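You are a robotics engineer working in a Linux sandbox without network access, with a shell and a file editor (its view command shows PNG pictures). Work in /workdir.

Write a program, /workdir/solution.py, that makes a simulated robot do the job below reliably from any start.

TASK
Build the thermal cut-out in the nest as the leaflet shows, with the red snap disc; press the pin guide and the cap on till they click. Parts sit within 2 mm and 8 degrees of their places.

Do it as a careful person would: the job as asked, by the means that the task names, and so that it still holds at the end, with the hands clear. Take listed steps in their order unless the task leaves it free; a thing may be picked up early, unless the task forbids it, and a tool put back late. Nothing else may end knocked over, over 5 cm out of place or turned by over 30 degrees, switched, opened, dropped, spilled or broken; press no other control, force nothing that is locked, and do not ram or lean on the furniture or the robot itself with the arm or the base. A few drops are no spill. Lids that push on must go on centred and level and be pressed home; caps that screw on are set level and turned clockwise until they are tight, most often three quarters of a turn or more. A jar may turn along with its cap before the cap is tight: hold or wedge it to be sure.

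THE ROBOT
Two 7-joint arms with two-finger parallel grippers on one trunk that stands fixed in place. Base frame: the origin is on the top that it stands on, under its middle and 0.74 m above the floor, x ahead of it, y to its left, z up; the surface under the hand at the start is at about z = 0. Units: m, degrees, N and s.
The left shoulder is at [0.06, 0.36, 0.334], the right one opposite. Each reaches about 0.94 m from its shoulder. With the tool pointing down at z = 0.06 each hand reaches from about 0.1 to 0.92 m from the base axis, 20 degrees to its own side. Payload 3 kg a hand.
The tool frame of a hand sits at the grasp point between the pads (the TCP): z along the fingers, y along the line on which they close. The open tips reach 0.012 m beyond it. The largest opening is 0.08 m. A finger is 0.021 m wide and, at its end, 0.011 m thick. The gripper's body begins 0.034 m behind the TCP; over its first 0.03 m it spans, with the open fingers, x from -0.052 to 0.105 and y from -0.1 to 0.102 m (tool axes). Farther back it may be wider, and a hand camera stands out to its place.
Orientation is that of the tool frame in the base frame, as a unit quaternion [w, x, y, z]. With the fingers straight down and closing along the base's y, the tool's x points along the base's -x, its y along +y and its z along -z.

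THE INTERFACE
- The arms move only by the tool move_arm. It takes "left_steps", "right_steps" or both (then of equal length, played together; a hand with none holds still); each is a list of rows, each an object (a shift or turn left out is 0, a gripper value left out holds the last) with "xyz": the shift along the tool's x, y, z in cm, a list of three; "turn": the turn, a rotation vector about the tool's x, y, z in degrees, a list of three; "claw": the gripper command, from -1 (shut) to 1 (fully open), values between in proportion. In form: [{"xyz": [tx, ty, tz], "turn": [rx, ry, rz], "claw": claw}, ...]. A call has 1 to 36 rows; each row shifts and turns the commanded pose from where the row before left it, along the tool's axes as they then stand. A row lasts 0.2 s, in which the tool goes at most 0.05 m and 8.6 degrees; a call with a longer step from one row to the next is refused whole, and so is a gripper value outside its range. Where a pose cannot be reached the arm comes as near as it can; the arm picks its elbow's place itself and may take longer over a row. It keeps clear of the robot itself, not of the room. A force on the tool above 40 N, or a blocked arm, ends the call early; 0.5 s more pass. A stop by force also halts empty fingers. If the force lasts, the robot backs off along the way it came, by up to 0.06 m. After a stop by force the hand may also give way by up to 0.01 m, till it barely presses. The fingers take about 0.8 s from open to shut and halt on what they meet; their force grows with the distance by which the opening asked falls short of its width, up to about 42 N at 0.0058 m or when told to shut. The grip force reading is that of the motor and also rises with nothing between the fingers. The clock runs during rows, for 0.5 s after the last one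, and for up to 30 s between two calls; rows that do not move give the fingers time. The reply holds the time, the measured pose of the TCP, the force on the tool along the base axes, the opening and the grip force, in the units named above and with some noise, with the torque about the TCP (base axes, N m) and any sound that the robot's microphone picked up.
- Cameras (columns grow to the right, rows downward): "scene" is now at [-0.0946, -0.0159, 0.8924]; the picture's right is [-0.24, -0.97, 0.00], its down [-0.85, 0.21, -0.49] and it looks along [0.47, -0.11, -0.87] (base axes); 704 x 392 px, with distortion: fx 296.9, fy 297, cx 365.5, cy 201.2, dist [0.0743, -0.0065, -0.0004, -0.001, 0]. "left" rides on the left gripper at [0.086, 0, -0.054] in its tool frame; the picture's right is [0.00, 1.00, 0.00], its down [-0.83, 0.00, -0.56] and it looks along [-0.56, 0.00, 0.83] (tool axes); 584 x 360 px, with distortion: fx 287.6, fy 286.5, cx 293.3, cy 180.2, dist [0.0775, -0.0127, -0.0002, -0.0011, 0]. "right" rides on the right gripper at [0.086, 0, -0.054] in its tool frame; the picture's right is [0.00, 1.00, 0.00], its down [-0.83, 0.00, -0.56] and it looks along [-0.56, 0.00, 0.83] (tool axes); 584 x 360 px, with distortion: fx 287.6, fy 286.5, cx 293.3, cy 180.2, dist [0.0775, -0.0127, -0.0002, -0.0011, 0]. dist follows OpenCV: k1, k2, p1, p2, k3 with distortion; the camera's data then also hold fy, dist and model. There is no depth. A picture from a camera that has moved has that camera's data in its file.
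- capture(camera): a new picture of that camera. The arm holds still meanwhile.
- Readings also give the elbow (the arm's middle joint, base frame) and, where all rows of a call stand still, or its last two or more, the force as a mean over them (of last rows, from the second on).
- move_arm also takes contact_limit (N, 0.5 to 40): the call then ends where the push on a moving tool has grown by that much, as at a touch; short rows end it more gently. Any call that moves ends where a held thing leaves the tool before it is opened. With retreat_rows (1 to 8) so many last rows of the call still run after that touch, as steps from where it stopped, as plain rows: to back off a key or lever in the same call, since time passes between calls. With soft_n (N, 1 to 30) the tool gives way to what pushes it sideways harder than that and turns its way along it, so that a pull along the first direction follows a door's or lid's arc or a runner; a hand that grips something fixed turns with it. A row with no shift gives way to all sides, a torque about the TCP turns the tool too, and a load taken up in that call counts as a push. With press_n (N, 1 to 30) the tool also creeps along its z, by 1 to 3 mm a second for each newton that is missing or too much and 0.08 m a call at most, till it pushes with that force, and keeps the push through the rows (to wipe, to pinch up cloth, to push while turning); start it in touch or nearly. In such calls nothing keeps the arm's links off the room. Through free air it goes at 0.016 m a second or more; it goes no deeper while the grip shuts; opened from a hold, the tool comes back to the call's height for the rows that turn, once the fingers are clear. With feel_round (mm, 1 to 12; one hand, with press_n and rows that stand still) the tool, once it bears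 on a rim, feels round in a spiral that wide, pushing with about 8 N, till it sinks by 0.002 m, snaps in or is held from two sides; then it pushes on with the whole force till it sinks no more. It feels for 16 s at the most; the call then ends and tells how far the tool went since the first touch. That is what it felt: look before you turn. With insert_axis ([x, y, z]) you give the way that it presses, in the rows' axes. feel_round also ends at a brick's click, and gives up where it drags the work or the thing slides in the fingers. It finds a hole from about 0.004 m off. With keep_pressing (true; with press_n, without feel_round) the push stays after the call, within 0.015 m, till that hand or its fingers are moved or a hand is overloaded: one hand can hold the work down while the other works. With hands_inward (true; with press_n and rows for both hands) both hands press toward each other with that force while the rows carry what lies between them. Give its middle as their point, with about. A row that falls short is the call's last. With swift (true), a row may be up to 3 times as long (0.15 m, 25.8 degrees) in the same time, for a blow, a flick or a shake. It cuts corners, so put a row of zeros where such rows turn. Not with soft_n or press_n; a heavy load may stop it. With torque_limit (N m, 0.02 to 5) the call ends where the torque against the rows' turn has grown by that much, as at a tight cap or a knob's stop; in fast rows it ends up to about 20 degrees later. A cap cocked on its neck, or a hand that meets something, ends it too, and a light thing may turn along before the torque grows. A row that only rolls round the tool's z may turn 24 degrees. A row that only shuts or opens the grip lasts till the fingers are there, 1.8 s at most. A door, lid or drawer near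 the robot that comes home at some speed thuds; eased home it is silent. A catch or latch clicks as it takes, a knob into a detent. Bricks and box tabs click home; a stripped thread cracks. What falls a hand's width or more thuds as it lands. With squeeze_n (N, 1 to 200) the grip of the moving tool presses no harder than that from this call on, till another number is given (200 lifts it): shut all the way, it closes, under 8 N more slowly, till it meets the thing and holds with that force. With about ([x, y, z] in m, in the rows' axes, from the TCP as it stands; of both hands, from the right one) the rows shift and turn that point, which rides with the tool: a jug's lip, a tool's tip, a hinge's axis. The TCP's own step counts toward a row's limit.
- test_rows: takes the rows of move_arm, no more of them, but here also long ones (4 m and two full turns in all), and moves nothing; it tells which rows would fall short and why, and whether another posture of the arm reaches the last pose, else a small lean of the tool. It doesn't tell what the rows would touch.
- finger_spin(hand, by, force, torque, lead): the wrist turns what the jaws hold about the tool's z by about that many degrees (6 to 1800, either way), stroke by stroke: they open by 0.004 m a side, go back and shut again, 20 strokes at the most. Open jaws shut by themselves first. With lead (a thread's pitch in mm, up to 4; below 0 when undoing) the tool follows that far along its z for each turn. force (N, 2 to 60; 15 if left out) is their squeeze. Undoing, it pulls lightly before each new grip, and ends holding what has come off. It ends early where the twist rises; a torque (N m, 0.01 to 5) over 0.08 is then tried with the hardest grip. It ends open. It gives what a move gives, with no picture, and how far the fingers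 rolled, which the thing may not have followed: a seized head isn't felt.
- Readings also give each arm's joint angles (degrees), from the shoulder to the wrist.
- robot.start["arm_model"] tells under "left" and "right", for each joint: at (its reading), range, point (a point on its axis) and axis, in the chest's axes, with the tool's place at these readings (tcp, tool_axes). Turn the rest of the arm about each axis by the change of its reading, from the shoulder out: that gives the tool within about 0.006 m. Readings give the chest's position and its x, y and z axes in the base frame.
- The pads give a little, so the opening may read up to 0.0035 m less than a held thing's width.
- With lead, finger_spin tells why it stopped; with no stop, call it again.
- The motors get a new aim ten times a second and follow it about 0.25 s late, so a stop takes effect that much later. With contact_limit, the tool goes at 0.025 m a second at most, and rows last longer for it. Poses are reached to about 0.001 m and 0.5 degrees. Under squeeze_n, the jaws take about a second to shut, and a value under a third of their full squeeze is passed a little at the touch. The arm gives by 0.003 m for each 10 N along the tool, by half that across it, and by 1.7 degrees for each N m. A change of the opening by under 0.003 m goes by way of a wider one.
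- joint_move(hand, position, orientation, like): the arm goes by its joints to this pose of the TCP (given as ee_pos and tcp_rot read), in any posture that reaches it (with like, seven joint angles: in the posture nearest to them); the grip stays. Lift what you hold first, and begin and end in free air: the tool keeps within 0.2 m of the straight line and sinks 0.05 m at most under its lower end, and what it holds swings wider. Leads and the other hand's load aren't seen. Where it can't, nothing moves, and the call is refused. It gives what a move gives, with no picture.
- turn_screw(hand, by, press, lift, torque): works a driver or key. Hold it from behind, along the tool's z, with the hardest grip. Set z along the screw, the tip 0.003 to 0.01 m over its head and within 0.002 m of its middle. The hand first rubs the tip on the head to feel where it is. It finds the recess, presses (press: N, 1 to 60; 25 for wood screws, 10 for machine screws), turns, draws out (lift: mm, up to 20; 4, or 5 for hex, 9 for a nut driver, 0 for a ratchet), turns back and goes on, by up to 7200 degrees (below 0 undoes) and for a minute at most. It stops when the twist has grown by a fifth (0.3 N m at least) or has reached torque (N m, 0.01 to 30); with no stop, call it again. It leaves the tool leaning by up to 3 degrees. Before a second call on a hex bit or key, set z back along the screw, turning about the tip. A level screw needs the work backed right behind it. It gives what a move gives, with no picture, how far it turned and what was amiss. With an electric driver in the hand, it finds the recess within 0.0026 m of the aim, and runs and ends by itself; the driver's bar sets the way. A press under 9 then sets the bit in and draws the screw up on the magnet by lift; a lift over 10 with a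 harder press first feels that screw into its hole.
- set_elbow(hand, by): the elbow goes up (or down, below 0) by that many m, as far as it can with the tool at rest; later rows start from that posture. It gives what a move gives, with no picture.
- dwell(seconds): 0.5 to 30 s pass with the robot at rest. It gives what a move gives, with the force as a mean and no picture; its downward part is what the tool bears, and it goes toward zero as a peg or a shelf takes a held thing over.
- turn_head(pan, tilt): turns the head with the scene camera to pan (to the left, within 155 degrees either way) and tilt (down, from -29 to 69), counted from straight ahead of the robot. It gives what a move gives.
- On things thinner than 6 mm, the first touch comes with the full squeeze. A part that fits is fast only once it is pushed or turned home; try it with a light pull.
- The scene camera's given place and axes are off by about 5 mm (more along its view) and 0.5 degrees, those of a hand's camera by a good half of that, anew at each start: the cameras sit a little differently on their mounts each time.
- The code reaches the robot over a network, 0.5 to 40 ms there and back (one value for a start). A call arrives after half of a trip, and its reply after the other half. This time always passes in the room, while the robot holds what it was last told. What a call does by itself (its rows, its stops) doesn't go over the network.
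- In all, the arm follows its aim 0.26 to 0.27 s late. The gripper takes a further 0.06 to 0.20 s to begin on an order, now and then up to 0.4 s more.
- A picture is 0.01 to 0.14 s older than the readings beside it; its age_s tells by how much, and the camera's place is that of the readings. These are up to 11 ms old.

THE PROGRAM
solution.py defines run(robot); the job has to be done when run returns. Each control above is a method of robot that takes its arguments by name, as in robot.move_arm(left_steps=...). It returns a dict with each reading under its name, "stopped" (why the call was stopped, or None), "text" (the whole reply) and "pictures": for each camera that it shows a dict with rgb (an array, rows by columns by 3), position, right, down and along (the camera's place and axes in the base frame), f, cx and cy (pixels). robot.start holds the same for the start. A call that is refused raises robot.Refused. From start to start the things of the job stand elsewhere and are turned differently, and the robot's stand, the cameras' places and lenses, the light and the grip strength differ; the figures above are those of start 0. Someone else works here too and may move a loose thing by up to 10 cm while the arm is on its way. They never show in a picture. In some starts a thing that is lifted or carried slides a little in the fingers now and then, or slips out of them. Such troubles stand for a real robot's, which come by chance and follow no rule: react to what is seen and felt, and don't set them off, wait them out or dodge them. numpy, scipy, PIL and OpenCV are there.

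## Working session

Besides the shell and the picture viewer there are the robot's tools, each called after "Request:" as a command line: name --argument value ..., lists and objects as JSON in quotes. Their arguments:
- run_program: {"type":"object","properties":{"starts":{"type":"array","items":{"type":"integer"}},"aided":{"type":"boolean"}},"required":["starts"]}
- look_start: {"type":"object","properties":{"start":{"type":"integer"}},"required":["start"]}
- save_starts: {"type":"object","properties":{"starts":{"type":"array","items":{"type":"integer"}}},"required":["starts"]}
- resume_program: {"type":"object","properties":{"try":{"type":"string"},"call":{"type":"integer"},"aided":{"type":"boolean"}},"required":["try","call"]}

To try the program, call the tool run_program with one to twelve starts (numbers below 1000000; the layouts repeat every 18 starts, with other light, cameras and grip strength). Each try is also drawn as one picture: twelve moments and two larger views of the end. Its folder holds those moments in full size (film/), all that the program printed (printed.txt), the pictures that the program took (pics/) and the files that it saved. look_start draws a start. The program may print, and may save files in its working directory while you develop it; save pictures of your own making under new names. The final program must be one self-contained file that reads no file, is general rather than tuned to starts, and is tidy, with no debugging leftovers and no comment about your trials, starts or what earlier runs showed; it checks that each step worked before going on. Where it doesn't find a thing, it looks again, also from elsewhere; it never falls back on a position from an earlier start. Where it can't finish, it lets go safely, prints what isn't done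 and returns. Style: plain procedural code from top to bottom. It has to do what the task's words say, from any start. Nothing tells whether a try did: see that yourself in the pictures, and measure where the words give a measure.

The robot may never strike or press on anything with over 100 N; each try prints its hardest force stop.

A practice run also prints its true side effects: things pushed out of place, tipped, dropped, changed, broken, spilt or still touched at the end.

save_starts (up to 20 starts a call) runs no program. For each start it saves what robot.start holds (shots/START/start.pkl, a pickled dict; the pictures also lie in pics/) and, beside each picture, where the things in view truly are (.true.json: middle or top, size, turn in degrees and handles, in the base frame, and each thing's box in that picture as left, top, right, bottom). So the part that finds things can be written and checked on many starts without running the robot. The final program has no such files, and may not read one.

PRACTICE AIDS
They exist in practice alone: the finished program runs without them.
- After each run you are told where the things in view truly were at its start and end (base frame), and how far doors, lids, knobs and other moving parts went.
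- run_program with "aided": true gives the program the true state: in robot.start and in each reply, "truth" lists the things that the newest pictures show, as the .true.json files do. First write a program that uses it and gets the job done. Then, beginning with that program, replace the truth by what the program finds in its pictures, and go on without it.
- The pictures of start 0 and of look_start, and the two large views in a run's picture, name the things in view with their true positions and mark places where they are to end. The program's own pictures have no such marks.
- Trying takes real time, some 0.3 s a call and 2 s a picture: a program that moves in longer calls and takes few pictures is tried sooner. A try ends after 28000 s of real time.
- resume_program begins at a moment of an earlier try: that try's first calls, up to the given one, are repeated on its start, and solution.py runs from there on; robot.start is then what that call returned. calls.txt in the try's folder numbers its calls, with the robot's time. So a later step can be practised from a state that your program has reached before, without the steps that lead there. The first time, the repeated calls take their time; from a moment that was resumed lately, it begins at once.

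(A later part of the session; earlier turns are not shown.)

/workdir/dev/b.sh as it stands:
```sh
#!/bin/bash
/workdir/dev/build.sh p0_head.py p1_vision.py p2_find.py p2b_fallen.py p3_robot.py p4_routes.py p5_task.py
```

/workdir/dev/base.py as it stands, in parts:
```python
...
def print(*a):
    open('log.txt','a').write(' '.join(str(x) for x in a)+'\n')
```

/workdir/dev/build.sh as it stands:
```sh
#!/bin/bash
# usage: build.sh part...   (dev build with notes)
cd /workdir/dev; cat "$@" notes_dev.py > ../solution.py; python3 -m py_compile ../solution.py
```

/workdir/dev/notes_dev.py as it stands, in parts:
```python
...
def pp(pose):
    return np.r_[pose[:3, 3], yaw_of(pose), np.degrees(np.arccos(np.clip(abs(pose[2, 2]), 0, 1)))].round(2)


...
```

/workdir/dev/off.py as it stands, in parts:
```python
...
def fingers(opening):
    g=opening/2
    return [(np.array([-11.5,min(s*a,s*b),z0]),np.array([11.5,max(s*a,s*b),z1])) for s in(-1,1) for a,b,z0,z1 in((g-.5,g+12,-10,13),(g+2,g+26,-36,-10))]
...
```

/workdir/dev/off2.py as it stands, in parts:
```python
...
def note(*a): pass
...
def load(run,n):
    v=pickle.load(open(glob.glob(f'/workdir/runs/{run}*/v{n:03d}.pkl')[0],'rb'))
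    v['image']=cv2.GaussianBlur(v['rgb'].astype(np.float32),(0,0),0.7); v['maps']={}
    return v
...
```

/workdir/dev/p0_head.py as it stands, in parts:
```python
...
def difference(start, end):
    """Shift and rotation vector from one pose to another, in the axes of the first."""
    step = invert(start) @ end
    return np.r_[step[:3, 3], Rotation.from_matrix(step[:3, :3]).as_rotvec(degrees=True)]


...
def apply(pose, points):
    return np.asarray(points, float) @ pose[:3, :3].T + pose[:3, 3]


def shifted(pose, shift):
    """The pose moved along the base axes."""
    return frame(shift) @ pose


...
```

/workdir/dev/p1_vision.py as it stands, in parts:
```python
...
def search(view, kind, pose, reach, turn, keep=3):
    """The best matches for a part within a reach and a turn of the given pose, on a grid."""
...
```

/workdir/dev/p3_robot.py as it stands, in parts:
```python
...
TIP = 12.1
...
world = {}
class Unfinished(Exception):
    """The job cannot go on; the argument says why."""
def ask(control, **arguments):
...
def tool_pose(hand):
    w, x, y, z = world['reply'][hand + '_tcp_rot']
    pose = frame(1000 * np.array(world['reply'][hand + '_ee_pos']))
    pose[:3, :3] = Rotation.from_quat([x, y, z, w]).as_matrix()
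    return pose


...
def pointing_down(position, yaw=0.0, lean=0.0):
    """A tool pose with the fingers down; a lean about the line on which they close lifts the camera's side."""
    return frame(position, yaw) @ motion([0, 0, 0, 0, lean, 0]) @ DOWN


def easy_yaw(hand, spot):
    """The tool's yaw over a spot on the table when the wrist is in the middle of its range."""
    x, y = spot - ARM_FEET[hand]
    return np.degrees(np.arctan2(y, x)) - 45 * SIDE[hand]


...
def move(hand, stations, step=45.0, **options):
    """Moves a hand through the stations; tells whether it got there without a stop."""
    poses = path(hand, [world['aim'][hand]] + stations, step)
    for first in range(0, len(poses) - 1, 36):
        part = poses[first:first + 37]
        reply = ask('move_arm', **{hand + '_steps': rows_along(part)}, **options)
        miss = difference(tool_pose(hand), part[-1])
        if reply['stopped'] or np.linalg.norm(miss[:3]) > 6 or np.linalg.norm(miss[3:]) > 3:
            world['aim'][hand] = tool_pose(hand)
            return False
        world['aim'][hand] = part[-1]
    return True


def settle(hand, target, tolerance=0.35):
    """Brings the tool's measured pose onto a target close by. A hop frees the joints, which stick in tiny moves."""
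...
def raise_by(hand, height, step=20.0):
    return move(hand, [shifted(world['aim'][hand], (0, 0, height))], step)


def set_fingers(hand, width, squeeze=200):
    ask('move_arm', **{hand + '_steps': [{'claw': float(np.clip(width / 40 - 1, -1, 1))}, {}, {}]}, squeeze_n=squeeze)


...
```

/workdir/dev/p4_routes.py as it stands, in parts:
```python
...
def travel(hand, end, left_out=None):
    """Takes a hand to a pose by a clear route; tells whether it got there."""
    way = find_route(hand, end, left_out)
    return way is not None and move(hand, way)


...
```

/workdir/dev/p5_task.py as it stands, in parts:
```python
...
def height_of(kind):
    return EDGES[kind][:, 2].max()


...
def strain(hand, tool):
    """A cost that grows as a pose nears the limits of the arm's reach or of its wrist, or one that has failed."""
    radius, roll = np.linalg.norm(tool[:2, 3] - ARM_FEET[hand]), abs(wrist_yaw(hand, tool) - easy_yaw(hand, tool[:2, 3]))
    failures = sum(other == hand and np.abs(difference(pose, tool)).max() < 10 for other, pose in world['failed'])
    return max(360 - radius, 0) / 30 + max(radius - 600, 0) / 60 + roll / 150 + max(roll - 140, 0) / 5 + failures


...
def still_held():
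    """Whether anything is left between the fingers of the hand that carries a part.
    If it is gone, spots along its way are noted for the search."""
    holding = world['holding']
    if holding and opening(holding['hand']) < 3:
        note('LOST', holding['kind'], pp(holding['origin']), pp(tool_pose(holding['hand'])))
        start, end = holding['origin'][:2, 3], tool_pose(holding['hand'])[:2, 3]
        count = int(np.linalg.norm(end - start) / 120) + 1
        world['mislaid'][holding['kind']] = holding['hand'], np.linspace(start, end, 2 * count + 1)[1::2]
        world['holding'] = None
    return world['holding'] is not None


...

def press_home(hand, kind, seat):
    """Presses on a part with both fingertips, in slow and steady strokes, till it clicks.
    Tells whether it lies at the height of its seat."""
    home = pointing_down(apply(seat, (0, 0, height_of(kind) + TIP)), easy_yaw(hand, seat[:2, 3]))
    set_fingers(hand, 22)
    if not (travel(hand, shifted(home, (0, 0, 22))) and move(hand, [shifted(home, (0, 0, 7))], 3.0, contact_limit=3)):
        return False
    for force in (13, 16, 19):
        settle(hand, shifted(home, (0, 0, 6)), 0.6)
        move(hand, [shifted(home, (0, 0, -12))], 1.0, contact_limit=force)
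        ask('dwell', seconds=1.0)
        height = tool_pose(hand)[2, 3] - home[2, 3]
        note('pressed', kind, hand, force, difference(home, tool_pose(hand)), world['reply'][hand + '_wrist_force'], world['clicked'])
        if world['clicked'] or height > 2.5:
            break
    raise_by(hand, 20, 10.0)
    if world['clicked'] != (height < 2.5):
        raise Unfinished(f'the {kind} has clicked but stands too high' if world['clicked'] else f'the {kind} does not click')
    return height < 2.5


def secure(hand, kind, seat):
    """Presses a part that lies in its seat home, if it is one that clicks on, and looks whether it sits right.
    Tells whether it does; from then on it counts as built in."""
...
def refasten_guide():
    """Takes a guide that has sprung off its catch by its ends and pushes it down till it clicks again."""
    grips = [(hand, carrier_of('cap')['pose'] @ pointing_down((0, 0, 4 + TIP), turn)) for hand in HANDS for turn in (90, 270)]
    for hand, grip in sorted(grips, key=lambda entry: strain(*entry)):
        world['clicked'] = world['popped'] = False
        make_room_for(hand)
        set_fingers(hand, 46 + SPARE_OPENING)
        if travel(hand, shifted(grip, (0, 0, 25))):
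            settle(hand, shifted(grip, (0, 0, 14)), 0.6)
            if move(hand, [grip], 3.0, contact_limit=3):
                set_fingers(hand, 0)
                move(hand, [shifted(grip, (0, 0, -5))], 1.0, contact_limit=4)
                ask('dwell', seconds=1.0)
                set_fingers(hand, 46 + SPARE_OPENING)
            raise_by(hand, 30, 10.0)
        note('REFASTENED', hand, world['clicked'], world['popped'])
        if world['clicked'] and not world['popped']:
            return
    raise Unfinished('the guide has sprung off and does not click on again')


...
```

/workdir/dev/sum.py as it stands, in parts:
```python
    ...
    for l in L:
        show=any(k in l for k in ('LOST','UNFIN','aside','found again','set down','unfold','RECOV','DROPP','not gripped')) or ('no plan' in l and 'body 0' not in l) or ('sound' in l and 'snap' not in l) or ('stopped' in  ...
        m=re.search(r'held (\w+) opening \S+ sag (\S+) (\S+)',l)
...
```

```bash
cd /workdir; grep -n "press_n" -r dev/*.py | head -20; sed -n '/^def press_home/,/^def secure/p' dev/sol_018.py; ls runs; grep -h "pressed" runs/02[0-5]*/log.txt | cut -c1-150 | head -70
```

```text
dev/e10.py:17:        ask('move_arm', left_steps=[{}] * 10, press_n=F); show('pressed')
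dev/e10.py:27:            ask('move_arm', **{hand + '_steps': [{}] * 10}, press_n=F); show('pressed', hand)
dev/e10.py:30:        ask('move_arm', left_steps=[{}] * 8, press_n=12); show('pressed')
dev/e11.py:44:        ask('move_arm', **{hand + '_steps': [{}] * 12}, press_n=30); out += show('hard', hand, home)
dev/sol_014.py:1139:        ask('move_arm', **{hand + '_steps': [{}] * 8}, press_n=force)
dev/sol_018.py:1232:        ask('move_arm', **{hand + '_steps': [{}] * 12}, press_n=force)
def press_home(hand, kind, seat, yaw):
    """Presses on a part with both fingertips till it has clicked and lies at the height of its seat."""
    home = pointing_down(apply(seat, (0, 0, height_of(kind) + TIP)), yaw)
    set_fingers(hand, 22)
    settle(hand, shifted(home, (0, 0, 9)), 0.6)
    move(hand, [shifted(home, (0, 0, -2))], 1.0, contact_limit=4)
    for force in (16, 22, 30):
        ask('move_arm', **{hand + '_steps': [{}] * 12}, press_n=force)
        world['aim'][hand] = tool_pose(hand)
        height = tool_pose(hand)[2, 3] - home[2, 3]
        note('pressed', force, difference(home, tool_pose(hand)), world['reply'][hand + '_wrist_force'], world['clicked'])
        if world['clicked'] and height < 1.5:
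            break
    raise_by(hand, 20, 10.0)
    if height > (1.5 if world['clicked'] else 0.6):
        raise Unfinished(f'the {kind} does not click home')


def check_seated(hand, kind, seat):
    """The pose of a part that has been put in, as seen from just above it or, failing that, from higher up."""
    set_fingers(hand, 80)
    for _ in range(3):
        pose, score = locate(look(hand, blockers(world['built'])), kind, seat, 2, 6)
        miss = difference(seat, pose)
        note('placed', kind, pp(pose), miss, score)
        if np.linalg.norm(miss[:2]) < 2.2 and abs(miss[5]) < 8 and score > 0.35:
            return pose
        raise_by(hand, 30)
    raise Unfinished(f'the {kind} does not sit as it should')


def put_in():
    """Takes the held part to its seat and leaves it there; tells whether that could be done with this grip."""
    holding = world['holding']
    hand, kind, carrier = holding['hand'], holding['kind'], carrier_of(holding['kind'])
    above = shifted(carrier['pose'] @ holding['seat'] @ invert(holding['held']), (0, 0, SEATS[kind][2] + 5))
    if not (travel(hand, shifted(above, (0, 0, 9))) and still_held()
            and move(hand, [above], 3.0, contact_limit=3) and still_held()):
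        return False
    view = check_grip()
    if view is None:
        return False
    view['blockers'] = blockers(without(world['built'], carrier)) + [(SHAPES[kind], view['tool'] @ holding['held'])]
    pose, score = refine(view, carrier['kind'], carrier['pose'], (0.5, 0.5, 0, 0, 0, 0.5))
    note('carrier', difference(carrier['pose'], pose), score)
    seat = pose @ holding['seat']
    world['clicked'] = False
    if not lower_into(seat):
        return False
    release()
    if kind in SNAPS_ON:
        press_home(hand, kind, seat, yaw_of(above))
    world['built'].append({'kind': kind, 'pose': check_seated(hand, kind, seat)})
    return True


# ---------------------------------------------------------------- the job

def still_to_do():
    return ORDER[max(len(world['built']) - 1, 0):]


def plan_next(kind):
    """A loose part of this kind and a way to grip it. The table is surveyed anew where there is none."""
    for attempt in range(3):
        if attempt:
            world['loose'] = survey(still_to_do() + ['spare disc'])
        for hand in HANDS:
            if twisted(hand):
                park(hand)
        for planner, thing in itertools.product((plan_grip, plan_move_aside), world['loose']):
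            option = planner(thing) if thing['kind'] == kind else None
            if option:
                return thing, option
        note('no plan', kind, sum(thing['kind'] == kind for thing in world['loose']))
    raise Unfinished(f'no {kind} was found within reach')


def fit_part(kind):
    """Gets one part from the table into its seat."""
    for _ in range(16):
        thing, option = plan_next(kind)
        attempt = option['hand'], thing['pose'] @ option['grip']
        if not pick_up(thing, option):
            world['failed'].append(attempt)
        elif 'place' in option:
            set_down(option['place'])
        elif put_in():
            return
        if still_held():
            put_back()
    raise Unfinished(f'the {kind} could not be fitted')


def let_go():
    """Lowers a part that is still held onto whatever lies below it and opens the fingers."""
    if still_held():
        hand = world['holding']['hand']
        move(hand, [at_height(world['aim'][hand], TIP)], 4.0, contact_limit=3)
        release()


def run(robot):
    world.update(robot=robot, reply=robot.start, table={}, loose=[], built=[], mistaken=[], failed=[], holding=None,
                 leaflet=None, clutter=np.zeros((0, 2)))
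    world['aim'] = {hand: tool_pose(hand) for hand in HANDS}
    world['mount'] = {hand: invert(tool_pose(hand)) @ camera_pose(robot.start['pictures'][hand]) for hand in HANDS}
    try:
        for hand in HANDS:
            move(hand, [at_height(world['aim'][hand], max(330, world['aim'][hand][2, 3]))])
        world['built'] = survey(['nest'])
        if not world['built']:
            raise Unfinished('the nest was not found')
        for hand in HANDS:
            calibrate(hand, world['built'][0])
        for kind in ORDER:
            fit_part(kind)
        print('The cut-out is built.')
    except (Unfinished, robot.Refused) as trouble:
        note('UNFINISHED', trouble)
        let_go()
        print(f'Not done: {trouble}. Still to be fitted: {", ".join(still_to_do())}.')
    for hand in HANDS:
        park(hand)
    note('end')


import pickle, time
np.set_printoptions(precision=2, suppress=True, linewidth=200)
DEV = {'calls': 0, 'views': 0, 't0': time.time()}


def note(*a):
    t = world['reply']['time_s'] if 'reply' in world else 0
    open('log.txt', 'a').write('[%d %.0fs %.0fw] ' % (DEV['calls'], t, time.time() - DEV['t0']) + ' '.join(('%.2f' % x if isinstance(x, float) else str(x)) for x in a) + '\n')


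def note_reply(control, arguments, reply):
    DEV['calls'] += 1
    DEV['last'] = reply
    open('replies.txt', 'a').write('%d %s %s\n%s\n' % (DEV['calls'], control, {k: (v if 'steps' not in k else len(v)) for k, v in arguments.items()}, reply['text']))
    if reply.get('stopped') and 'as much as was asked' not in reply['stopped']:
        note('   stopped:', reply['stopped'])
    for key in reply:
        if 'sound' in key or 'hear' in key:
            note('   sound:', key, reply[key])
    if reply.get('truth'):
        DEV['truth'] = reply['truth']


def note_view(view):
    DEV['views'] += 1
    small = {k: v for k, v in view.items() if k not in ('image', 'maps')}
    small['rgb'] = DEV['last']['pictures'][view['hand']]['rgb']
    small['truth'] = DEV['last'].get('truth')
    pickle.dump(small, open('v%03d.pkl' % DEV['calls'], 'wb'))


def pp(pose):
    return np.r_[pose[:3, 3], yaw_of(pose), np.degrees(np.arccos(np.clip(abs(pose[2, 2]), 0, 1)))].round(2)


def note_test(hand, text, end):
    if 'every row' not in text:
        note('   test', hand, pp(end), text[text.find('short: ') + 7:][:260])


NAMES = {'ceramic body': 'body', 'terminal block': 'terminal', 'contact bridge': 'bridge', 'red snap disc': 'disc', 'blue snap disc': 'spare disc', 'pin guide': 'guide', 'sensing cap': 'cap'}


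def note_truth(kind, pose):
    c = apply(pose, [(0, 0, {'body': 11.5, 'terminal': 7.25, 'bridge': 7, 'guide': 6.25, 'disc': 4, 'cap': 6}[kind])])[0]
    ts = [t for t in DEV.get('truth', []) if NAMES.get(t['name']) == kind]
    if ts:
        t = min(ts, key=lambda t: np.linalg.norm(np.array(t['centre']) * 1000 - c))
        note('   truth', kind, pose[:3, :3].T @ (np.array(t['centre']) * 1000 - c), 'tilt', t.get('tilt'), 'yaw', wrap(t['yaw'] - yaw_of(pose), PERIOD[kind] or 1))


def note_lost(hand):
    raise_by(hand, 80)
    look(hand)
    note('   truth', [(t['name'], t['centre'], t.get('tilt'), t['yaw']) for t in DEV.get('truth', []) if t['name'] in NAMES])
002_start1
003_start1
004_start0
005_start0
006_start18
006_start19
006_start20
006_start21
006_start22
006_start23
007_start24
007_start25
007_start26
007_start27
007_start28
007_start29
007_start30
007_start31
007_start32
007_start33
007_start34
007_start35
008_start0
009_start0
010_start0
011_start0
012_start0
013_start0
014_start1
014_start2
014_start3
014_start4
014_start5
014_start8
015_start8
016_start8
017_start0
018_start1
018_start12
018_start14
018_start16
018_start4
018_start6
018_start8
018_start9
019_start4
020_start4
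021_start4
022_start4
023_start4
024_start15
024_start17
025_start43
025_start46
025_start47
025_start49
025_start50
025_start52
026_start47
027_start47
027_start50
027_start65
028_start43
028_start46
028_start47
028_start52
028_start65
028_start83
029_start43
029_start46
029_start47
029_start52
029_start65
030_start36
030_start39
030_start41
[716 865s 777w] pressed 16 [-0.4  -0.27 -0.    0.08  0.08 -0.08] [-2.0, -5.9, 15.6] True
[889 1060s 958w] pressed 16 [ 0.8  -0.84 -0.3  -0.11  0.04  0.17] [-0.2, -4.7, 16.7] True
[658 834s 719w] pressed 16 [-0.65  0.6   0.1  -0.24 -0.08  0.08] [0.2, 4.7, 16.1] True
[887 1107s 974w] pressed 16 [ 0.   -0.67 -0.4   0.16  0.04  0.06] [-0.3, -4.1, 14.6] True
[399 469s 498w] pressed 16 [-0.94  0.43 -0.    0.    0.16 -0.  ] [0.6, 5.0, 14.8] True
[488 559s 578w] pressed 16 [-0.42 -0.05 -0.3  -0.32 -0.04 -0.01] [-2.5, -5.6, 15.7] True
[367 387s 428w] pressed 16 [-0.82 -0.17  0.2   0.   -0.16  0.08] [-2.8, 4.6, 17.9] True
[444 465s 499w] pressed 16 [ 0.33  0.48 -0.3  -0.1  -0.06 -0.26] [-0.3, 5.8, 15.7] True
[448 314s 480w] pressed 16 [-0.04 -0.94  0.1  -0.11  0.    0.11] [-1.2, -2.6, 17.7] True
[516 387s 547w] pressed 16 [-0.85  0.31 -0.7   0.16  0.16  0.16] [0.7, 0.6, -0.2] True
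[466 427s 516w] pressed 16 [-0.72 -1.13  0.1   0.12  0.11 -0.  ] [-2.9, 2.9, 14.6] True
[542 504s 583w] pressed 16 [-0.55 -0.23 -0.4  -0.23  0.11 -0.16] [-3.4, 5.0, 14.4] True
[273 331s 349w] pressed 16 [-0.95 -0.46 -0.    0.32 -0.    0.  ] [-0.6, -3.9, 16.6] True
[345 409s 413w] pressed 16 [-0.78  0.47 -0.2  -0.32  0.   -0.  ] [-0.5, 3.5, 16.8] True
[319 358s 382w] pressed 16 [ 0.1  -0.59 -0.1   0.    0.11 -0.11] [0.7, -7.0, 15.5] True
[405 450s 462w] pressed 16 [-0.87  0.04 -0.3   0.02 -0.16 -0.  ] [-1.4, -3.2, 18.2] True
```

```bash
cd /workdir; grep -h "pressed\|sound" runs/030*/log.txt | cut -c1-170; cat dev/e11.py
```

```text
[272 324s 278w]    sound: heard snap
[298 355s 308w] pressed guide left 13 [-0.2   0.75 -0.    0.16 -0.03  0.03] [-0.5, 0.3, 0.2] True
[443 560s 491w]    sound: heard snap
[444 562s 493w] pressed cap left 13 [-0.09  0.13 -1.8   0.12  0.23 -0.44] [-0.5, 0.4, 2.0] True
[425 535s 438w]    sound: heard snap
[437 555s 453w] pressed guide right 13 [-1.24 -1.04 -0.    0.11 -0.23  0.17] [0.1, -0.1, 0.3] True
[910 1246s 1106w]    sound: heard snap
[911 1247s 1107w] pressed cap right 13 [-0.46 -0.04 -0.7   0.    0.    0.02] [-0.3, -0.3, 1.3] True
[315 349s 297w]    sound: heard snap
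[327 368s 308w] pressed guide right 13 [-0.29  0.16 -0.2  -0.13 -0.19  0.01] [0.2, -0.7, -0.2] True
[953 1037s 1013w]    sound: heard snap
[954 1038s 1014w] pressed cap right 13 [ 0.33  0.32 -1.3   0.03 -0.16 -0.02] [0.7, -1.1, 0.0] True

def show(tag, hand, home):
    r = world['reply']
    return '%s z%.1f F%.0f %s%s;' % (tag, tool_pose(hand)[2, 3] - home[2, 3], r[hand + '_wrist_force'][2], r.get('heard') or '', ' STOP' * bool(r.get('stopped')))
def truth(hand):
    r = ask('capture', camera=hand)
    return [(t['name'].split()[-1], round(1000 * t['foot_top_z'][0])) for t in r['truth'] if t['name'] in ('sensing cap', 'pin guide', 'ceramic body')]
def pull(hand, home, lift):
    set_fingers(hand, 50); move(hand, [shifted(home, (0, 0, -8))], 3.0, contact_limit=3)
    set_fingers(hand, 0); ask('dwell', seconds=1)
    raise_by(hand, lift, 1.0); ask('dwell', seconds=1); note('X pulled', lift, show('', hand, home), truth(hand))
    out = ''
    for limit in (3, 4):
        move(hand, [shifted(home, (0, 0, -10))], 1.0, contact_limit=limit); out += show('back', hand, home)
    set_fingers(hand, 50); move(hand, [shifted(home, (0, 0, 15))], 10.0); note('X', out, truth(hand))
def stepwise(hand, home, until):
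    set_fingers(hand, 22); settle(hand, shifted(home, (0, 0, 3.5)), 0.6)
    out = ''
    for i in range(40):
        reply = ask('move_arm', **{hand + '_steps': [{'xyz': [0, 0, 0.07]}]})
        out += show('', hand, home)
        if reply['stopped'] or reply[hand + '_wrist_force'][2] > until or 'pop' in str(reply.get('heard')):
            break
    world['aim'][hand] = shifted(world['aim'][hand], (0, 0, -0.7 * (i + 1))) if not reply['stopped'] else tool_pose(hand)
    move(hand, [shifted(home, (0, 0, 15))], 10.0); note('X steps', out, truth(hand))

def heard():
    return str(world['reply'].get('heard'))
_press_home = press_home
def press_home(hand, kind, home):
    if kind != 'cap':
        return _press_home(hand, kind, home)
    note('X', hand, world['reply'][hand + '_joint angles'])
    set_fingers(hand, 22)
    out = ''
    for limit in (5, 7, 9, 11, 14):
        settle(hand, shifted(home, (0, 0, 5)), 0.6)
        move(hand, [shifted(home, (0, 0, -9))], 1.0, contact_limit=limit); out += show('stroke %d' % limit, hand, home)
        if 'snap' in heard():
            break
    move(hand, [shifted(home, (0, 0, 15))], 10.0); note('X', out, truth(hand))
    out = ''
    for _ in range(4):
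        ask('move_arm', **{hand + '_steps': [{}] * 12}, press_n=30); out += show('hard', hand, home)
        world['aim'][hand] = tool_pose(hand)
        popped = 'pop' in heard()
        move(hand, [shifted(home, (0, 0, 15))], 10.0)
        if popped:
            break
    note('X', out, truth(hand))
    guide = carrier_of('cap')['pose']
    set_fingers(hand, 54)
    grips = sorted((guide @ pointing_down((0, 0, 4 + TIP), turn) for turn in (90, 270)), key=lambda g: strain(hand, g))
    grip = grips[0]
    note('X travel', travel(hand, shifted(grip, (0, 0, 25))))
    settle(hand, shifted(grip, (0, 0, 12)), 0.6)
    move(hand, [grip], 3.0, contact_limit=3); set_fingers(hand, 0)
    out = show('gripped %.1f' % opening(hand), hand, grip)
    for lift in (0, 4, 40):
        raise_by(hand, lift, 2.0); out += show('lift', hand, grip)
        if lift:
            out += str(truth(hand))
        snapped = False
        for limit in (3, 6, 10):
            move(hand, [shifted(grip, (0, 0, -6))], 1.0, contact_limit=limit); out += show('push %d' % limit, hand, grip)
            if 'snap' in heard():
                snapped = True
                break
        if snapped:
            break
    note('X', out)
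    raise_by(hand, 3, 1.0); note('X pulled', truth(hand))
    move(hand, [shifted(grip, (0, 0, -2))], 1.0, contact_limit=2)
    set_fingers(hand, 54); raise_by(hand, 30)
    return True
```

```bash
cd /workdir; python3 - <<'E'
import json,glob,numpy as np
rows={}
for f in sorted(glob.glob('shots/*/pics/*scene*.true.json')+glob.glob('shots/*/*scene*.true.json')):
    s=int(f.split('/')[1])
    d=json.load(open(f))
    T=d if isinstance(d,list) else d.get('things',d)
    for t in T:
        if 'nest' in t['name']:
            c=np.array(t['centre'])*1000
            rows[s%18]=(s,c[:2].round(),t['yaw'],round(np.hypot(c[0]-60,c[1]-360)),round(np.hypot(c[0]-60,c[1]+360)))
for k in sorted(rows): print(k,rows[k])
E
for d in runs/025*; do echo $d; grep -h "calibrated\|pressed\|plan cap\|plan guide" $d/log.txt | cut -c1-140; done
```

```text
runs/025_start43
[42 50s 72w] calibrated left 4 [ 84.43   3.39 -51.46 -26.72 -26.96  87.17] [300.11  59.93   0.    89.97   0.  ] 0.70
[61 75s 97w] calibrated right 4 [ 80.23   3.04 -48.93 -27.08 -27.04  86.82] [300.    60.02   0.    90.06   0.  ] 0.64
[361 427s 463w] plan guide left [444.73 -69.47  15.6  -56.5    0.  ] cost 2.13
[399 469s 498w] pressed 16 [-0.94  0.43 -0.    0.    0.16 -0.  ] [0.6, 5.0, 14.8] True
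[455 523s 550w] plan cap right [364.45 -79.04  15.1   75.     0.  ] cost 0.49
[488 559s 578w] pressed 16 [-0.42 -0.05 -0.3  -0.32 -0.04 -0.01] [-2.5, -5.6, 15.7] True
runs/025_start46
[43 52s 60w] calibrated left 4 [ 87.31   0.75 -54.05 -27.07 -26.79  86.76] [249.99 -89.9    0.   -89.99   0.  ] 0.57
[62 78s 83w] calibrated right 4 [ 85.72  -0.8  -54.23 -26.69 -26.64  87.22] [249.78 -89.78   0.   -90.14   0.  ] 0.56
[326 342s 387w] plan guide left [ 186.26 -189.02   15.6  -176.9     0.  ] cost 1.30
[367 387s 428w] pressed 16 [-0.82 -0.17  0.2   0.   -0.16  0.08] [-2.8, 4.6, 17.9] True
[407 424s 462w] plan cap left [ 333.49 -189.71   15.1   180.      0.  ] cost 1.60
[444 465s 499w] pressed 16 [ 0.33  0.48 -0.3  -0.1  -0.06 -0.26] [-0.3, 5.8, 15.7] True
runs/025_start47
[47 55s 68w] calibrated left 4 [ 90.28   0.98 -59.71 -26.89 -27.01  86.94] [250.12 110.11   0.   -90.01   0.  ] 0.73
[68 81s 88w] calibrated right 4 [ 86.13   2.34 -56.15 -27.11 -26.61  87.31] [250.06 109.99   0.   -90.17   0.  ] 0.66
[416 275s 448w] plan guide right [331.38 191.8   15.6   38.39   0.  ] cost 2.77
[448 314s 480w] pressed 16 [-0.04 -0.94  0.1  -0.11  0.    0.11] [-1.2, -2.6, 17.7] True
[485 351s 516w] plan cap left [ 242.61 -189.02   15.1  -120.      0.  ] cost 2.01
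[516 387s 547w] pressed 16 [-0.85  0.31 -0.7   0.16  0.16  0.16] [0.7, 0.6, -0.2] True
runs/025_start49
[43 50s 64w] calibrated left 4 [ 88.26   0.34 -58.47 -27.05 -26.45  86.98] [299.99 -39.5    0.   -89.8    0.  ] 0.55
[62 75s 85w] calibrated right 4 [ 84.55  -0.38 -54.2  -26.96 -26.5   87.4 ] [299.93 -39.73   0.   -90.04   0.  ] 0.55
[407 361s 457w] plan guide left [435.16  77.63  15.6  -14.48   0.  ] cost 2.78
[433 393s 482w] plan guide left [435.31  77.11  15.6  -14.34   0.  ] cost 2.98
[466 427s 516w] pressed 16 [-0.72 -1.13  0.1   0.12  0.11 -0.  ] [-2.9, 2.9, 14.6] True
[507 466s 555w] plan cap left [ 418.81   -3.29   15.1  -135.      0.  ] cost 0.72
[542 504s 583w] pressed 16 [-0.55 -0.23 -0.4  -0.23  0.11 -0.16] [-3.4, 5.0, 14.4] True
runs/025_start50
[41 51s 58w] calibrated left 4 [ 91.63   0.2  -60.69 -27.34 -26.83  87.23] [249.95  59.98   0.   -90.27   0.  ] 0.67
[60 76s 84w] calibrated right 4 [ 87.09  -0.16 -55.42 -27.03 -26.59  87.46] [249.87  60.13   0.   -90.26   0.  ] 0.59
[240 289s 314w] plan guide right [ 122.21   61.85   15.6  -151.3     0.  ] cost 1.10
[273 331s 349w] pressed 16 [-0.95 -0.46 -0.    0.32 -0.    0.  ] [-0.6, -3.9, 16.6] True
[314 373s 386w] plan cap left [ 204.97 -130.51   15.1  -120.      0.  ] cost 0.65
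[345 409s 413w] pressed 16 [-0.78  0.47 -0.2  -0.32  0.   -0.  ] [-0.5, 3.5, 16.8] True
runs/025_start52
[60 60s 77w] calibrated left 4 [ 85.51  -0.77 -52.96 -27.11 -27.02  87.16] [249.87 159.94   0.   -90.32   0.  ] 0.63
[79 85s 108w] calibrated right 4 [ 87.04  -2.51 -57.19 -26.69 -27.05  87.17] [250.02 160.1    0.   -90.03   0.  ] 0.63
[286 321s 351w] plan guide right [ 159.31  151.82   15.6  -176.34    0.  ] cost 2.64
[319 358s 382w] pressed 16 [ 0.1  -0.59 -0.1   0.    0.11 -0.11] [0.7, -7.0, 15.5] True
[361 406s 424w] plan cap right [193.57 -24.99  15.1  120.     0.  ] cost 0.48
[373 415s 431w] plan cap right [193.48 -24.95  15.1  105.     0.  ] cost 0.52
[405 450s 462w] pressed 16 [-0.87  0.04 -0.3   0.02 -0.16 -0.  ] [-1.4, -3.2, 18.2] True
```

```bash
cd /workdir; python3 - <<'E'
import re
p='dev/p5_task.py'; s=open(p).read()
a=s.index('def press_home'); b=s.index('def secure')
s=s[:a]+'''def press_home(hand, kind, seat):
    """Presses on a part with both fingertips till it clicks; tells whether it lies at the height of its seat.
    Each press is one unbroken stroke, so that the part goes past its catch and all the way down."""
    home = pointing_down(apply(seat, (0, 0, height_of(kind) + TIP)), easy_yaw(hand, seat[:2, 3]))
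    set_fingers(hand, 22)
    if not (travel(hand, shifted(home, (0, 0, 22))) and move(hand, [shifted(home, (0, 0, 8))], 3.0, contact_limit=3)):
        return False
    for force in (15, 18, 22):
        settle(hand, shifted(home, (0, 0, 7)), 0.6)
        ask('move_arm', **{hand + '_steps': [{}] * 12}, press_n=force)
        world['aim'][hand] = tool_pose(hand)
        height = tool_pose(hand)[2, 3] - home[2, 3]
        note('pressed', kind, hand, force, difference(home, tool_pose(hand)), world['reply'][hand + '_wrist_force'], world['clicked'])
        raise_by(hand, 8, 4.0)
        if world['clicked'] or height > 2.5:
            break
    raise_by(hand, 12)
    if world['clicked'] != (height < 2.5):
        raise Unfinished(f'the {kind} has clicked but stands too high' if world['clicked'] else f'the {kind} does not click')
    return height < 2.5


'''+s[b:]
s=s.replace("return max(360 - radius, 0) / 30 + max(radius - 600, 0) / 60","return max(375 - radius, 0) / 20 + max(radius - 600, 0) / 60")
s=s.replace("""        note('LOST', holding['kind'], pp(holding['origin']), pp(tool_pose(holding['hand'])))
""","""        note('LOST', holding['kind'], pp(holding['origin']), pp(tool_pose(holding['hand'])))
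        print(f'The {holding["kind"]} has slipped from the fingers.')
""")
s=s.replace('''    """Takes a guide that has sprung off its catch by its ends and pushes it down till it clicks again."""
''','''    """Takes a guide that has sprung off its catch by its ends and pushes it down till it clicks again."""
    print('The guide has sprung off its catch.')
''')
open(p,'w').write(s)
p='dev/p3_robot.py'; s=open(p).read()
s=s.replace("np.linalg.norm(miss[:3]) > 6 or np.linalg.norm(miss[3:]) > 3:","np.linalg.norm(miss[:3]) > 12 or np.linalg.norm(miss[3:]) > 4:")
open(p,'w').write(s)
p='dev/sum.py'; s=open(p).read()
s=s.replace("""m=re.search(r'pressed (\\d+) \\[(.*?)\\]',l)
        if m: show=int(m[1])>16 or 'False' in l""","""m=re.search(r'pressed \\w+ \\w+ (\\d+) \\[(.*?)\\] \\[(.*?)\\]',l)
        if m: show=int(m[1])>16 or 'False' in l or abs(float(m[2].split()[2]))>1.0 or not 11<float(m[3].split(',')[2])<19""").replace("'DROPP',","'DROPP','REFAST','pop',")
open(p,'w').write(s)
E
dev/b.sh; python3 -c "
import pickle
d=pickle.load(open('shots/0/start.pkl','rb'))
for j in d['arm_model']['left']['joints'] if 'joints' in d['arm_model']['left'] else d['arm_model']['left']: print(j)
" | cut -c1-200
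```

```text
at
range
point
axis
slides
tcp
tool_axes
```

Request:
run_program --starts '[108,109,110,111,112,113,114,115,116]' --aided true

```text
start 108: the program ran to its end; ended at 440 s after 370 calls; force stops 0; side effects: none; picture: runs/031_start108/film.png
truly, at the start (base frame, m): ceramic body middle [0.28, 0.079, 0.012], turned -107.0 degrees; terminal block middle [0.367, -0.187, 0.007], turned 148.0 degrees; terminal block middle [0.184, -0.17, 0.007], turned -119.0 degrees; contact bridge middle [0.222, -0.082, 0.007], turned -82.0 degrees; red snap disc middle [0.43, -0.006, 0.004], turned 122.0 degrees; pin guide middle [0.431, -0.342, 0.006], turned 84.0 degrees; sensing cap middle [0.448, -0.07, 0.006], turned 169.0 degrees; leaflet middle [0.622, -0.176, 0.133], turned -88.0 degrees; blue snap disc middle [0.42, -0.18, 0.004], turned 90.0 degrees; thumb nut middle [0.44, 0.26, 0.008], turned 90.0 degrees; thumb nut middle [0.38, 0.26, 0.008], turned 90.0 degrees; brass spacer middle [0.44, 0.33, 0.006], turned -90.0 degrees
truly, at the end (base frame, m): ceramic body middle [0.301, -0.14, 0.028], turned -90.0 degrees; terminal block middle [0.3, -0.118, 0.029], turned 90.0 degrees; terminal block middle [0.3, -0.162, 0.029], turned -90.0 degrees; pin guide middle [0.301, -0.14, 0.04], turned 89.0 degrees; sensing cap middle [0.301, -0.14, 0.048], turned 78.0 degrees; dial thermometer middle [0.308, 0.32, 0.041], turned -90.0 degrees; cartridge heater middle [0.308, 0.382, 0.03], turned -90.0 degrees; ceramic stand-off middle [0.38, 0.395, 0.01], turned -90.0 degrees; sample switch middle [0.252, 0.386, 0.022], turned -90.0 degrees; ceramic stand-off middle [0.44, 0.395, 0.01], turned -90.0 degrees; sample switch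 middle [0.252, 0.342, 0.022], turned -90.0 degrees; brass spacer middle [0.38, 0.33, 0.006], turned -90.0 degrees; finger guard middle [0.44, 0.57, 0.036], turned -90.0 degrees; cartridge heater middle [0.308, 0.258, 0.03], turned -90.0 degrees; brass spacer middle [0.44, 0.33, 0.006], turned -90.0 degrees; sample switch middle [0.252, 0.298, 0.022], turned -90.0 degrees
The cut-out is built.

start 109: the program ran to its end; ended at 459 s after 366 calls; force stops 0; side effects: none; picture: runs/031_start109/film.png
truly, at the start (base frame, m): ceramic body middle [0.163, 0.058, 0.012], turned 32.0 degrees; terminal block middle [0.19, -0.29, 0.007], turned 15.0 degrees; terminal block middle [0.354, -0.091, 0.007], turned 28.0 degrees; contact bridge middle [0.035, -0.132, 0.007], turned 172.0 degrees; red snap disc middle [0.262, 0.148, 0.004], turned -115.0 degrees; pin guide middle [0.352, 0.097, 0.006], turned 46.0 degrees; sensing cap middle [0.268, -0.106, 0.006], turned -77.0 degrees; leaflet middle [0.549, 0.001, 0.133], turned -94.0 degrees; blue snap disc middle [0.37, -0.03, 0.004], turned 90.0 degrees; thumb nut middle [0.39, 0.41, 0.008], turned 90.0 degrees; thumb nut middle [0.33, 0.41, 0.008], turned 90.0 degrees
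truly, at the end (base frame, m): ceramic body middle [0.251, 0.01, 0.028], turned 90.0 degrees; terminal block middle [0.251, 0.032, 0.029], turned 90.0 degrees; red snap disc middle [0.251, 0.01, 0.046], turned -115.0 degrees; pin guide middle [0.251, 0.01, 0.04], turned 90.0 degrees; sensing cap middle [0.251, 0.01, 0.048], turned -76.0 degrees; dial thermometer middle [0.258, 0.47, 0.041], turned -90.0 degrees; thumb nut middle [0.33, 0.41, 0.008], turned 90.0 degrees; thumb nut middle [0.39, 0.41, 0.008], turned 90.0 degrees; brass spacer middle [0.33, 0.48, 0.006], turned -90.0 degrees; brass spacer middle [0.39, 0.48, 0.006], turned -90.0 degrees; ceramic stand-off middle [0.33, 0.545, 0.01], turned -90.0 degrees; ceramic stand-off middle [0.39, 0.545, 0.01], turned -90.0 degrees; finger guard middle [0.39, 0.72, 0.036], turned -90.0 degrees
The cut-out is built.

start 110: the program ran to its end; ended at 811 s after 684 calls; force stops 0; side effects: none; picture: runs/031_start110/film.png
truly, at the start (base frame, m): ceramic body middle [0.164, 0.045, 0.012], turned 0.0 degrees; terminal block middle [0.348, -0.129, 0.007], turned 21.0 degrees; terminal block middle [0.419, -0.055, 0.007], turned -55.0 degrees; contact bridge middle [0.455, -0.112, 0.007], turned -20.0 degrees; red snap disc middle [0.346, 0.174, 0.004], turned 21.0 degrees; pin guide middle [0.178, 0.127, 0.006], turned -85.0 degrees; sensing cap middle [0.415, -0.167, 0.006], turned -8.0 degrees; leaflet middle [0.62, 0.094, 0.133], turned -91.0 degrees; blue snap disc middle [0.42, 0.02, 0.004], turned 90.0 degrees; thumb nut middle [0.44, 0.46, 0.008], turned 90.0 degrees; thumb nut middle [0.38, 0.46, 0.008], turned 90.0 degrees; cartridge heater middle [0.308, 0.458,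 0.03], turned -90.0 degrees; dial thermometer middle [0.308, 0.52, 0.041], turned -90.0 degrees; brass spacer middle [0.44, 0.53, 0.006], turned -90.0 degrees; brass spacer middle [0.38, 0.53, 0.006], turned -90.0 degrees; sample switch middle [0.252, 0.454, 0.022], turned -90.0 degrees
truly, at the end (base frame, m): ceramic body middle [0.3, 0.06, 0.028], turned -90.0 degrees; terminal block middle [0.3, 0.039, 0.029], turned -90.0 degrees; terminal block middle [0.3, 0.081, 0.029], turned 90.0 degrees; red snap disc middle [0.299, 0.06, 0.046], turned 20.0 degrees; pin guide middle [0.3, 0.06, 0.04], turned -90.0 degrees; sensing cap middle [0.3, 0.06, 0.048], turned 23.0 degrees; dial thermometer middle [0.308, 0.52, 0.041], turned -90.0 degrees; cartridge heater middle [0.308, 0.458, 0.03], turned -90.0 degrees; thumb nut middle [0.38, 0.46, 0.008], turned 90.0 degrees; sample switch middle [0.252, 0.454, 0.022], turned -90.0 degrees; thumb nut middle [0.44, 0.46, 0.008], turned 90.0 degrees; sample switch middle [0.252, 0.498, 0.022], turned -90.0 degrees; brass spacer middle [0.38, 0.53, 0.006], turned -90.0 degrees; brass spacer middle [0.44, 0.53, 0.006], turned -90.0 degrees; ceramic stand-off middle [0.38, 0.595, 0.01], turned -90.0 degrees; ceramic stand-off middle [0.44, 0.595, 0.01], turned -90.0 degrees
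The terminal has slipped from the fingers.
The terminal has slipped from the fingers.
The terminal has slipped from the fingers.
The cut-out is built.

start 111: the program ran to its end; ended at 434 s after 360 calls; force stops 0; side effects: none; picture: runs/031_start111/film.png
truly, at the start (base frame, m): ceramic body middle [0.273, 0.215, 0.012], turned 73.0 degrees; terminal block middle [0.259, -0.253, 0.007], turned 21.0 degrees; terminal block middle [0.356, -0.186, 0.007], turned -3.0 degrees; contact bridge middle [0.139, 0.024, 0.007], turned 7.0 degrees; red snap disc middle [0.204, 0.058, 0.004], turned -144.0 degrees; pin guide middle [0.241, -0.028, 0.006], turned 133.0 degrees; sensing cap middle [0.376, -0.073, 0.006], turned 37.0 degrees; thumb nut middle [0.44, 0.46, 0.008], turned 90.0 degrees; leaflet middle [0.589, 0.025, 0.133], turned -91.0 degrees; thumb nut middle [0.38, 0.46, 0.008], turned 90.0 degrees; brass spacer middle [0.44, 0.53, 0.006], turned -90.0 degrees; brass spacer middle [0.38, 0.53, 0.006], turned -90.0 degrees; cartridge heater middle [0.308, 0.458, 0.03], turned -90.0 degrees; ceramic stand-off middle [0.44, 0.595, 0.01], turned -90.0 degrees; dial thermometer middle [0.308, 0.52, 0.041], turned -90.0 degrees; blue snap disc middle [0.42, 0.02, 0.004], turned 90.0 degrees
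truly, at the end (base frame, m): ceramic body middle [0.301, 0.061, 0.028], turned 90.0 degrees; terminal block middle [0.3, 0.082, 0.029], turned 90.0 degrees; red snap disc middle [0.301, 0.06, 0.046], turned -174.0 degrees; pin guide middle [0.301, 0.061, 0.04], turned -90.0 degrees; sensing cap middle [0.301, 0.061, 0.048], turned 37.0 degrees; dial thermometer middle [0.308, 0.52, 0.041], turned -90.0 degrees; cartridge heater middle [0.308, 0.458, 0.03], turned -90.0 degrees; thumb nut middle [0.38, 0.46, 0.008], turned 90.0 degrees; thumb nut middle [0.44, 0.46, 0.008], turned 90.0 degrees; cartridge heater middle [0.308, 0.582, 0.03], turned -90.0 degrees; brass spacer middle [0.38, 0.53, 0.006], turned -90.0 degrees; brass spacer middle [0.44, 0.53, 0.006], turned -90.0 degrees; sample switch middle [0.252, 0.586, 0.022], turned -90.0 degrees; ceramic stand-off middle [0.38, 0.595, 0.01], turned -90.0 degrees; ceramic stand-off middle [0.44, 0.595, 0.01], turned -90.0 degrees
The cut-out is built.

start 112: the program ran to its end; ended at 544 s after 457 calls; force stops 1, the hardest at 40 N; side effects: none; picture: runs/031_start112/film.png
truly, at the start (base frame, m): ceramic body middle [0.183, 0.261, 0.012], turned -23.0 degrees; terminal block middle [0.43, 0.049, 0.007], turned 126.0 degrees; terminal block middle [0.231, -0.231, 0.007], turned -28.0 degrees; contact bridge middle [0.164, -0.192, 0.007], turned 74.0 degrees; red snap disc middle [0.226, -0.17, 0.004], turned -132.0 degrees; pin guide middle [0.155, -0.078, 0.006], turned 148.0 degrees; sensing cap middle [0.365, -0.122, 0.006], turned -152.0 degrees; leaflet middle [0.572, -0.008, 0.133], turned -93.0 degrees; blue snap disc middle [0.37, -0.03, 0.004], turned 90.0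 degrees; thumb nut middle [0.39, 0.41, 0.008], turned 90.0 degrees
truly, at the end (base frame, m): ceramic body middle [0.25, 0.01, 0.028], turned -90.0 degrees; terminal block middle [0.25, 0.031, 0.029], turned 89.0 degrees; red snap disc middle [0.25, 0.009, 0.046], turned -128.0 degrees; pin guide middle [0.25, 0.01, 0.04], turned -90.0 degrees; sensing cap middle [0.25, 0.01, 0.05], turned -119.0 degrees; thumb nut middle [0.33, 0.41, 0.008], turned 90.0 degrees; thumb nut middle [0.39, 0.41, 0.008], turned 90.0 degrees; brass spacer middle [0.33, 0.48, 0.006], turned -90.0 degrees; brass spacer middle [0.39, 0.48, 0.006], turned -90.0 degrees; ceramic stand-off middle [0.33, 0.545, 0.01], turned -90.0 degrees; ceramic stand-off middle [0.39, 0.545, 0.01], turned -90.0 degrees; finger guard middle [0.39, 0.72, 0.036], turned -90.0 degrees
The cut-out is built.

start 113: the program ran to its end; ended at 564 s after 490 calls; force stops 0; side effects: none; picture: runs/031_start113/film.png
truly, at the start (base frame, m): ceramic body middle [0.284, 0.243, 0.012], turned 154.0 degrees; terminal block middle [0.317, -0.06, 0.007], turned 34.0 degrees; terminal block middle [0.383, -0.166, 0.007], turned 153.0 degrees; contact bridge middle [0.267, 0.125, 0.007], turned -108.0 degrees; red snap disc middle [0.181, 0.059, 0.004], turned -180.0 degrees; pin guide middle [0.104, -0.055, 0.006], turned 17.0 degrees; sensing cap middle [0.268, -0.131, 0.006], turned -44.0 degrees; leaflet middle [0.555, 0.083, 0.133], turned -88.0 degrees; thumb nut middle [0.39, 0.41, 0.008], turned 90.0 degrees; thumb nut middle [0.33, 0.41, 0.008], turned 90.0 degrees; brass spacer middle [0.39, 0.48, 0.006], turned -90.0 degrees; brass spacer middle [0.33, 0.48, 0.006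], turned -90.0 degrees; cartridge heater middle [0.258, 0.408, 0.03], turned -90.0 degrees; ceramic stand-off middle [0.39, 0.545, 0.01], turned -90.0 degrees; dial thermometer middle [0.258, 0.47, 0.041], turned -90.0 degrees; ceramic stand-off middle [0.33, 0.545, 0.01], turned -90.0 degrees
truly, at the end (base frame, m): ceramic body middle [0.25, 0.01, 0.028], turned 90.0 degrees; terminal block middle [0.25, 0.032, 0.029], turned 90.0 degrees; red snap disc middle [0.25, 0.01, 0.046], turned 121.0 degrees; pin guide middle [0.25, 0.01, 0.04], turned 90.0 degrees; sensing cap middle [0.25, 0.01, 0.048], turned -44.0 degrees; dial thermometer middle [0.258, 0.47, 0.041], turned -90.0 degrees; cartridge heater middle [0.258, 0.408, 0.03], turned -90.0 degrees; thumb nut middle [0.33, 0.41, 0.008], turned 90.0 degrees; thumb nut middle [0.39, 0.41, 0.008], turned 90.0 degrees; cartridge heater middle [0.258, 0.532, 0.03], turned -90.0 degrees; brass spacer middle [0.33, 0.48, 0.006], turned -90.0 degrees; brass spacer middle [0.39, 0.48, 0.006], turned -90.0 degrees; ceramic stand-off middle [0.33, 0.545, 0.01], turned -90.0 degrees; ceramic stand-off middle [0.39, 0.545, 0.01], turned -90.0 degrees; finger guard middle [0.39, 0.72, 0.036], turned -90.0 degrees
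The cut-out is built.

start 114: the program ran to its end; ended at 523 s after 425 calls; force stops 0; side effects: none; picture: runs/031_start114/film.png
truly, at the start (base frame, m): ceramic body middle [0.222, 0.144, 0.012], turned -29.0 degrees; terminal block middle [0.345, 0.041, 0.007], turned -150.0 degrees; terminal block middle [0.231, -0.199, 0.007], turned -44.0 degrees; contact bridge middle [0.287, -0.289, 0.007], turned -121.0 degrees; red snap disc middle [0.419, -0.148, 0.004], turned 4.0 degrees; pin guide middle [0.209, -0.071, 0.006], turned 165.0 degrees; sensing cap middle [0.191, -0.145, 0.006], turned -95.0 degrees; leaflet middle [0.564, 0.024, 0.133], turned -89.0 degrees; blue snap disc middle [0.42, -0.08, 0.004], turned 90.0 degrees; thumb nut middle [0.44, 0.36, 0.008], turned 90.0 degrees; thumb nut middle [0.38, 0.36, 0.008], turned 90.0 degrees
truly, at the end (base frame, m): ceramic body middle [0.3, -0.04, 0.028], turned -90.0 degrees; terminal block middle [0.301, -0.018, 0.029], turned 90.0 degrees; pin guide middle [0.3, -0.04, 0.04], turned -90.0 degrees; sensing cap middle [0.3, -0.04, 0.048], turned -65.0 degrees; dial thermometer middle [0.308, 0.42, 0.041], turned -90.0 degrees; cartridge heater middle [0.308, 0.358, 0.03], turned -90.0 degrees; cartridge heater middle [0.308, 0.482, 0.03], turned -90.0 degrees; brass spacer middle [0.38, 0.43, 0.006], turned -90.0 degrees; thumb nut middle [0.38, 0.36, 0.008], turned 90.0 degrees; sample switch middle [0.252, 0.398, 0.022], turned -90.0 degrees; ceramic stand-off middle [0.38, 0.495, 0.01], turned -90.0 degrees; sample switch middle [0.252, 0.354, 0.022], turned -90.0 degrees; brass spacer middle [0.44, 0.43, 0.006], turned -90.0 degrees; thumb nut middle [0.44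, 0.36, 0.008], turned 90.0 degrees; ceramic stand-off middle [0.44, 0.495, 0.01], turned -90.0 degrees; finger guard middle [0.44, 0.67, 0.036], turned -90.0 degrees
The body has slipped from the fingers.
The cut-out is built.

start 115: the program ran to its end; ended at 457 s after 366 calls; force stops 0; side effects: none; picture: runs/031_start115/film.png
truly, at the start (base frame, m): ceramic body middle [0.198, 0.177, 0.012], turned 178.0 degrees; terminal block middle [0.443, 0.142, 0.007], turned 159.0 degrees; terminal block middle [0.465, -0.154, 0.007], turned -118.0 degrees; contact bridge middle [0.407, 0.244, 0.007], turned 29.0 degrees; red snap disc middle [0.203, 0.052, 0.004], turned -28.0 degrees; pin guide middle [0.445, -0.07, 0.006], turned -57.0 degrees; sensing cap middle [0.365, -0.079, 0.006], turned 18.0 degrees; leaflet middle [0.634, -0.025, 0.133], turned -90.0 degrees; thumb nut middle [0.44, 0.46, 0.008], turned 90.0 degrees; blue snap disc middle [0.42, 0.02, 0.004], turned 90.0 degrees; thumb nut middle [0.38, 0.46, 0.008], turned 90.0 degrees; brass spacer middle [0.44, 0.53, 0.006], turned -90.0 degrees; cartridge heater middle [0.308, 0.458, 0.03], turned -90.0 degrees; brass spacer middle [0.38, 0.53, 0.006], turned -90.0 degrees; dial thermometer middle [0.308, 0.52, 0.041], turned -90.0 degrees
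truly, at the end (base frame, m): ceramic body middle [0.3, 0.06, 0.028], turned 90.0 degrees; terminal block middle [0.299, 0.039, 0.029], turned -90.0 degrees; terminal block middle [0.3, 0.082, 0.029], turned 89.0 degrees; contact bridge middle [0.3, 0.061, 0.036], turned 90.0 degrees; red snap disc middle [0.3, 0.06, 0.047], turned -59.0 degrees; pin guide middle [0.3, 0.06, 0.04], turned -90.0 degrees; sensing cap middle [0.3, 0.06, 0.048], turned 47.0 degrees; dial thermometer middle [0.308, 0.52, 0.041], turned -90.0 degrees; cartridge heater middle [0.308, 0.458, 0.03], turned -90.0 degrees; thumb nut middle [0.38, 0.46, 0.008], turned 90.0 degrees; sample switch middle [0.252, 0.454, 0.022], turned -90.0 degrees; thumb nut middle [0.44, 0.46, 0.008], turned 90.0 degrees; sample switch middle [0.252, 0.498, 0.022], turned -90.0 degrees; brass spacer middle [0.38, 0.53, 0.006], turned -90.0 degrees; brass spacer middle [0.44, 0.53, 0.006], turned -90.0 degrees; ceramic stand-off middle [0.38, 0.595, 0.01], turned -90.0 degrees
The cut-out is built.

start 116: the program ran to its end; ended at 764 s after 900 calls; force stops 0; side effects: none; picture: runs/031_start116/film.png
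truly, at the start (base frame, m): ceramic body middle [0.067, 0.121, 0.012], turned -4.0 degrees; terminal block middle [0.069, -0.244, 0.007], turned -82.0 degrees; terminal block middle [0.318, -0.263, 0.007], turned 98.0 degrees; contact bridge middle [0.269, -0.083, 0.007], turned -173.0 degrees; red snap disc middle [0.346, 0.045, 0.004], turned 153.0 degrees; pin guide middle [0.096, -0.099, 0.006], turned 28.0 degrees; sensing cap middle [0.176, 0.121, 0.006], turned 13.0 degrees; leaflet middle [0.502, 0.009, 0.133], turned -88.0 degrees; thumb nut middle [0.34, 0.41, 0.008], turned 90.0 degrees; thumb nut middle [0.28, 0.41, 0.008], turned 90.0 degrees; brass spacer middle [0.34, 0.48, 0.006], turned -90.0 degrees; blue snap disc middle [0.32, -0.03, 0.004], turned 90.0 degrees; brass spacer middle [0.28, 0.48, 0.006], turned -90.0 degrees; dial thermometer middle [0.208, 0.47, 0.041], turned -90.0 degrees; ceramic stand-off middle [0.34, 0.545, 0.01], turned -90.0 degrees; ceramic stand-off middle [0.28, 0.545, 0.01], turned -90.0 degrees
truly, at the end (base frame, m): ceramic body middle [0.2, 0.011, 0.028], turned -90.0 degrees; terminal block middle [0.2, -0.011, 0.029], turned -90.0 degrees; terminal block middle [0.2, 0.033, 0.029], turned 90.0 degrees; red snap disc middle [0.2, 0.011, 0.046], turned 33.0 degrees; pin guide middle [0.2, 0.011, 0.04], turned 90.0 degrees; sensing cap middle [0.2, 0.011, 0.048], turned 75.0 degrees; thumb nut middle [0.34, 0.41, 0.008], turned 90.0 degrees; thumb nut middle [0.28, 0.41, 0.008], turned 90.0 degrees; brass spacer middle [0.34, 0.48, 0.006], turned -90.0 degrees; leaflet middle [0.524, 0.72, 0.133], turned -90.0 degrees
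The cut-out is built.
```

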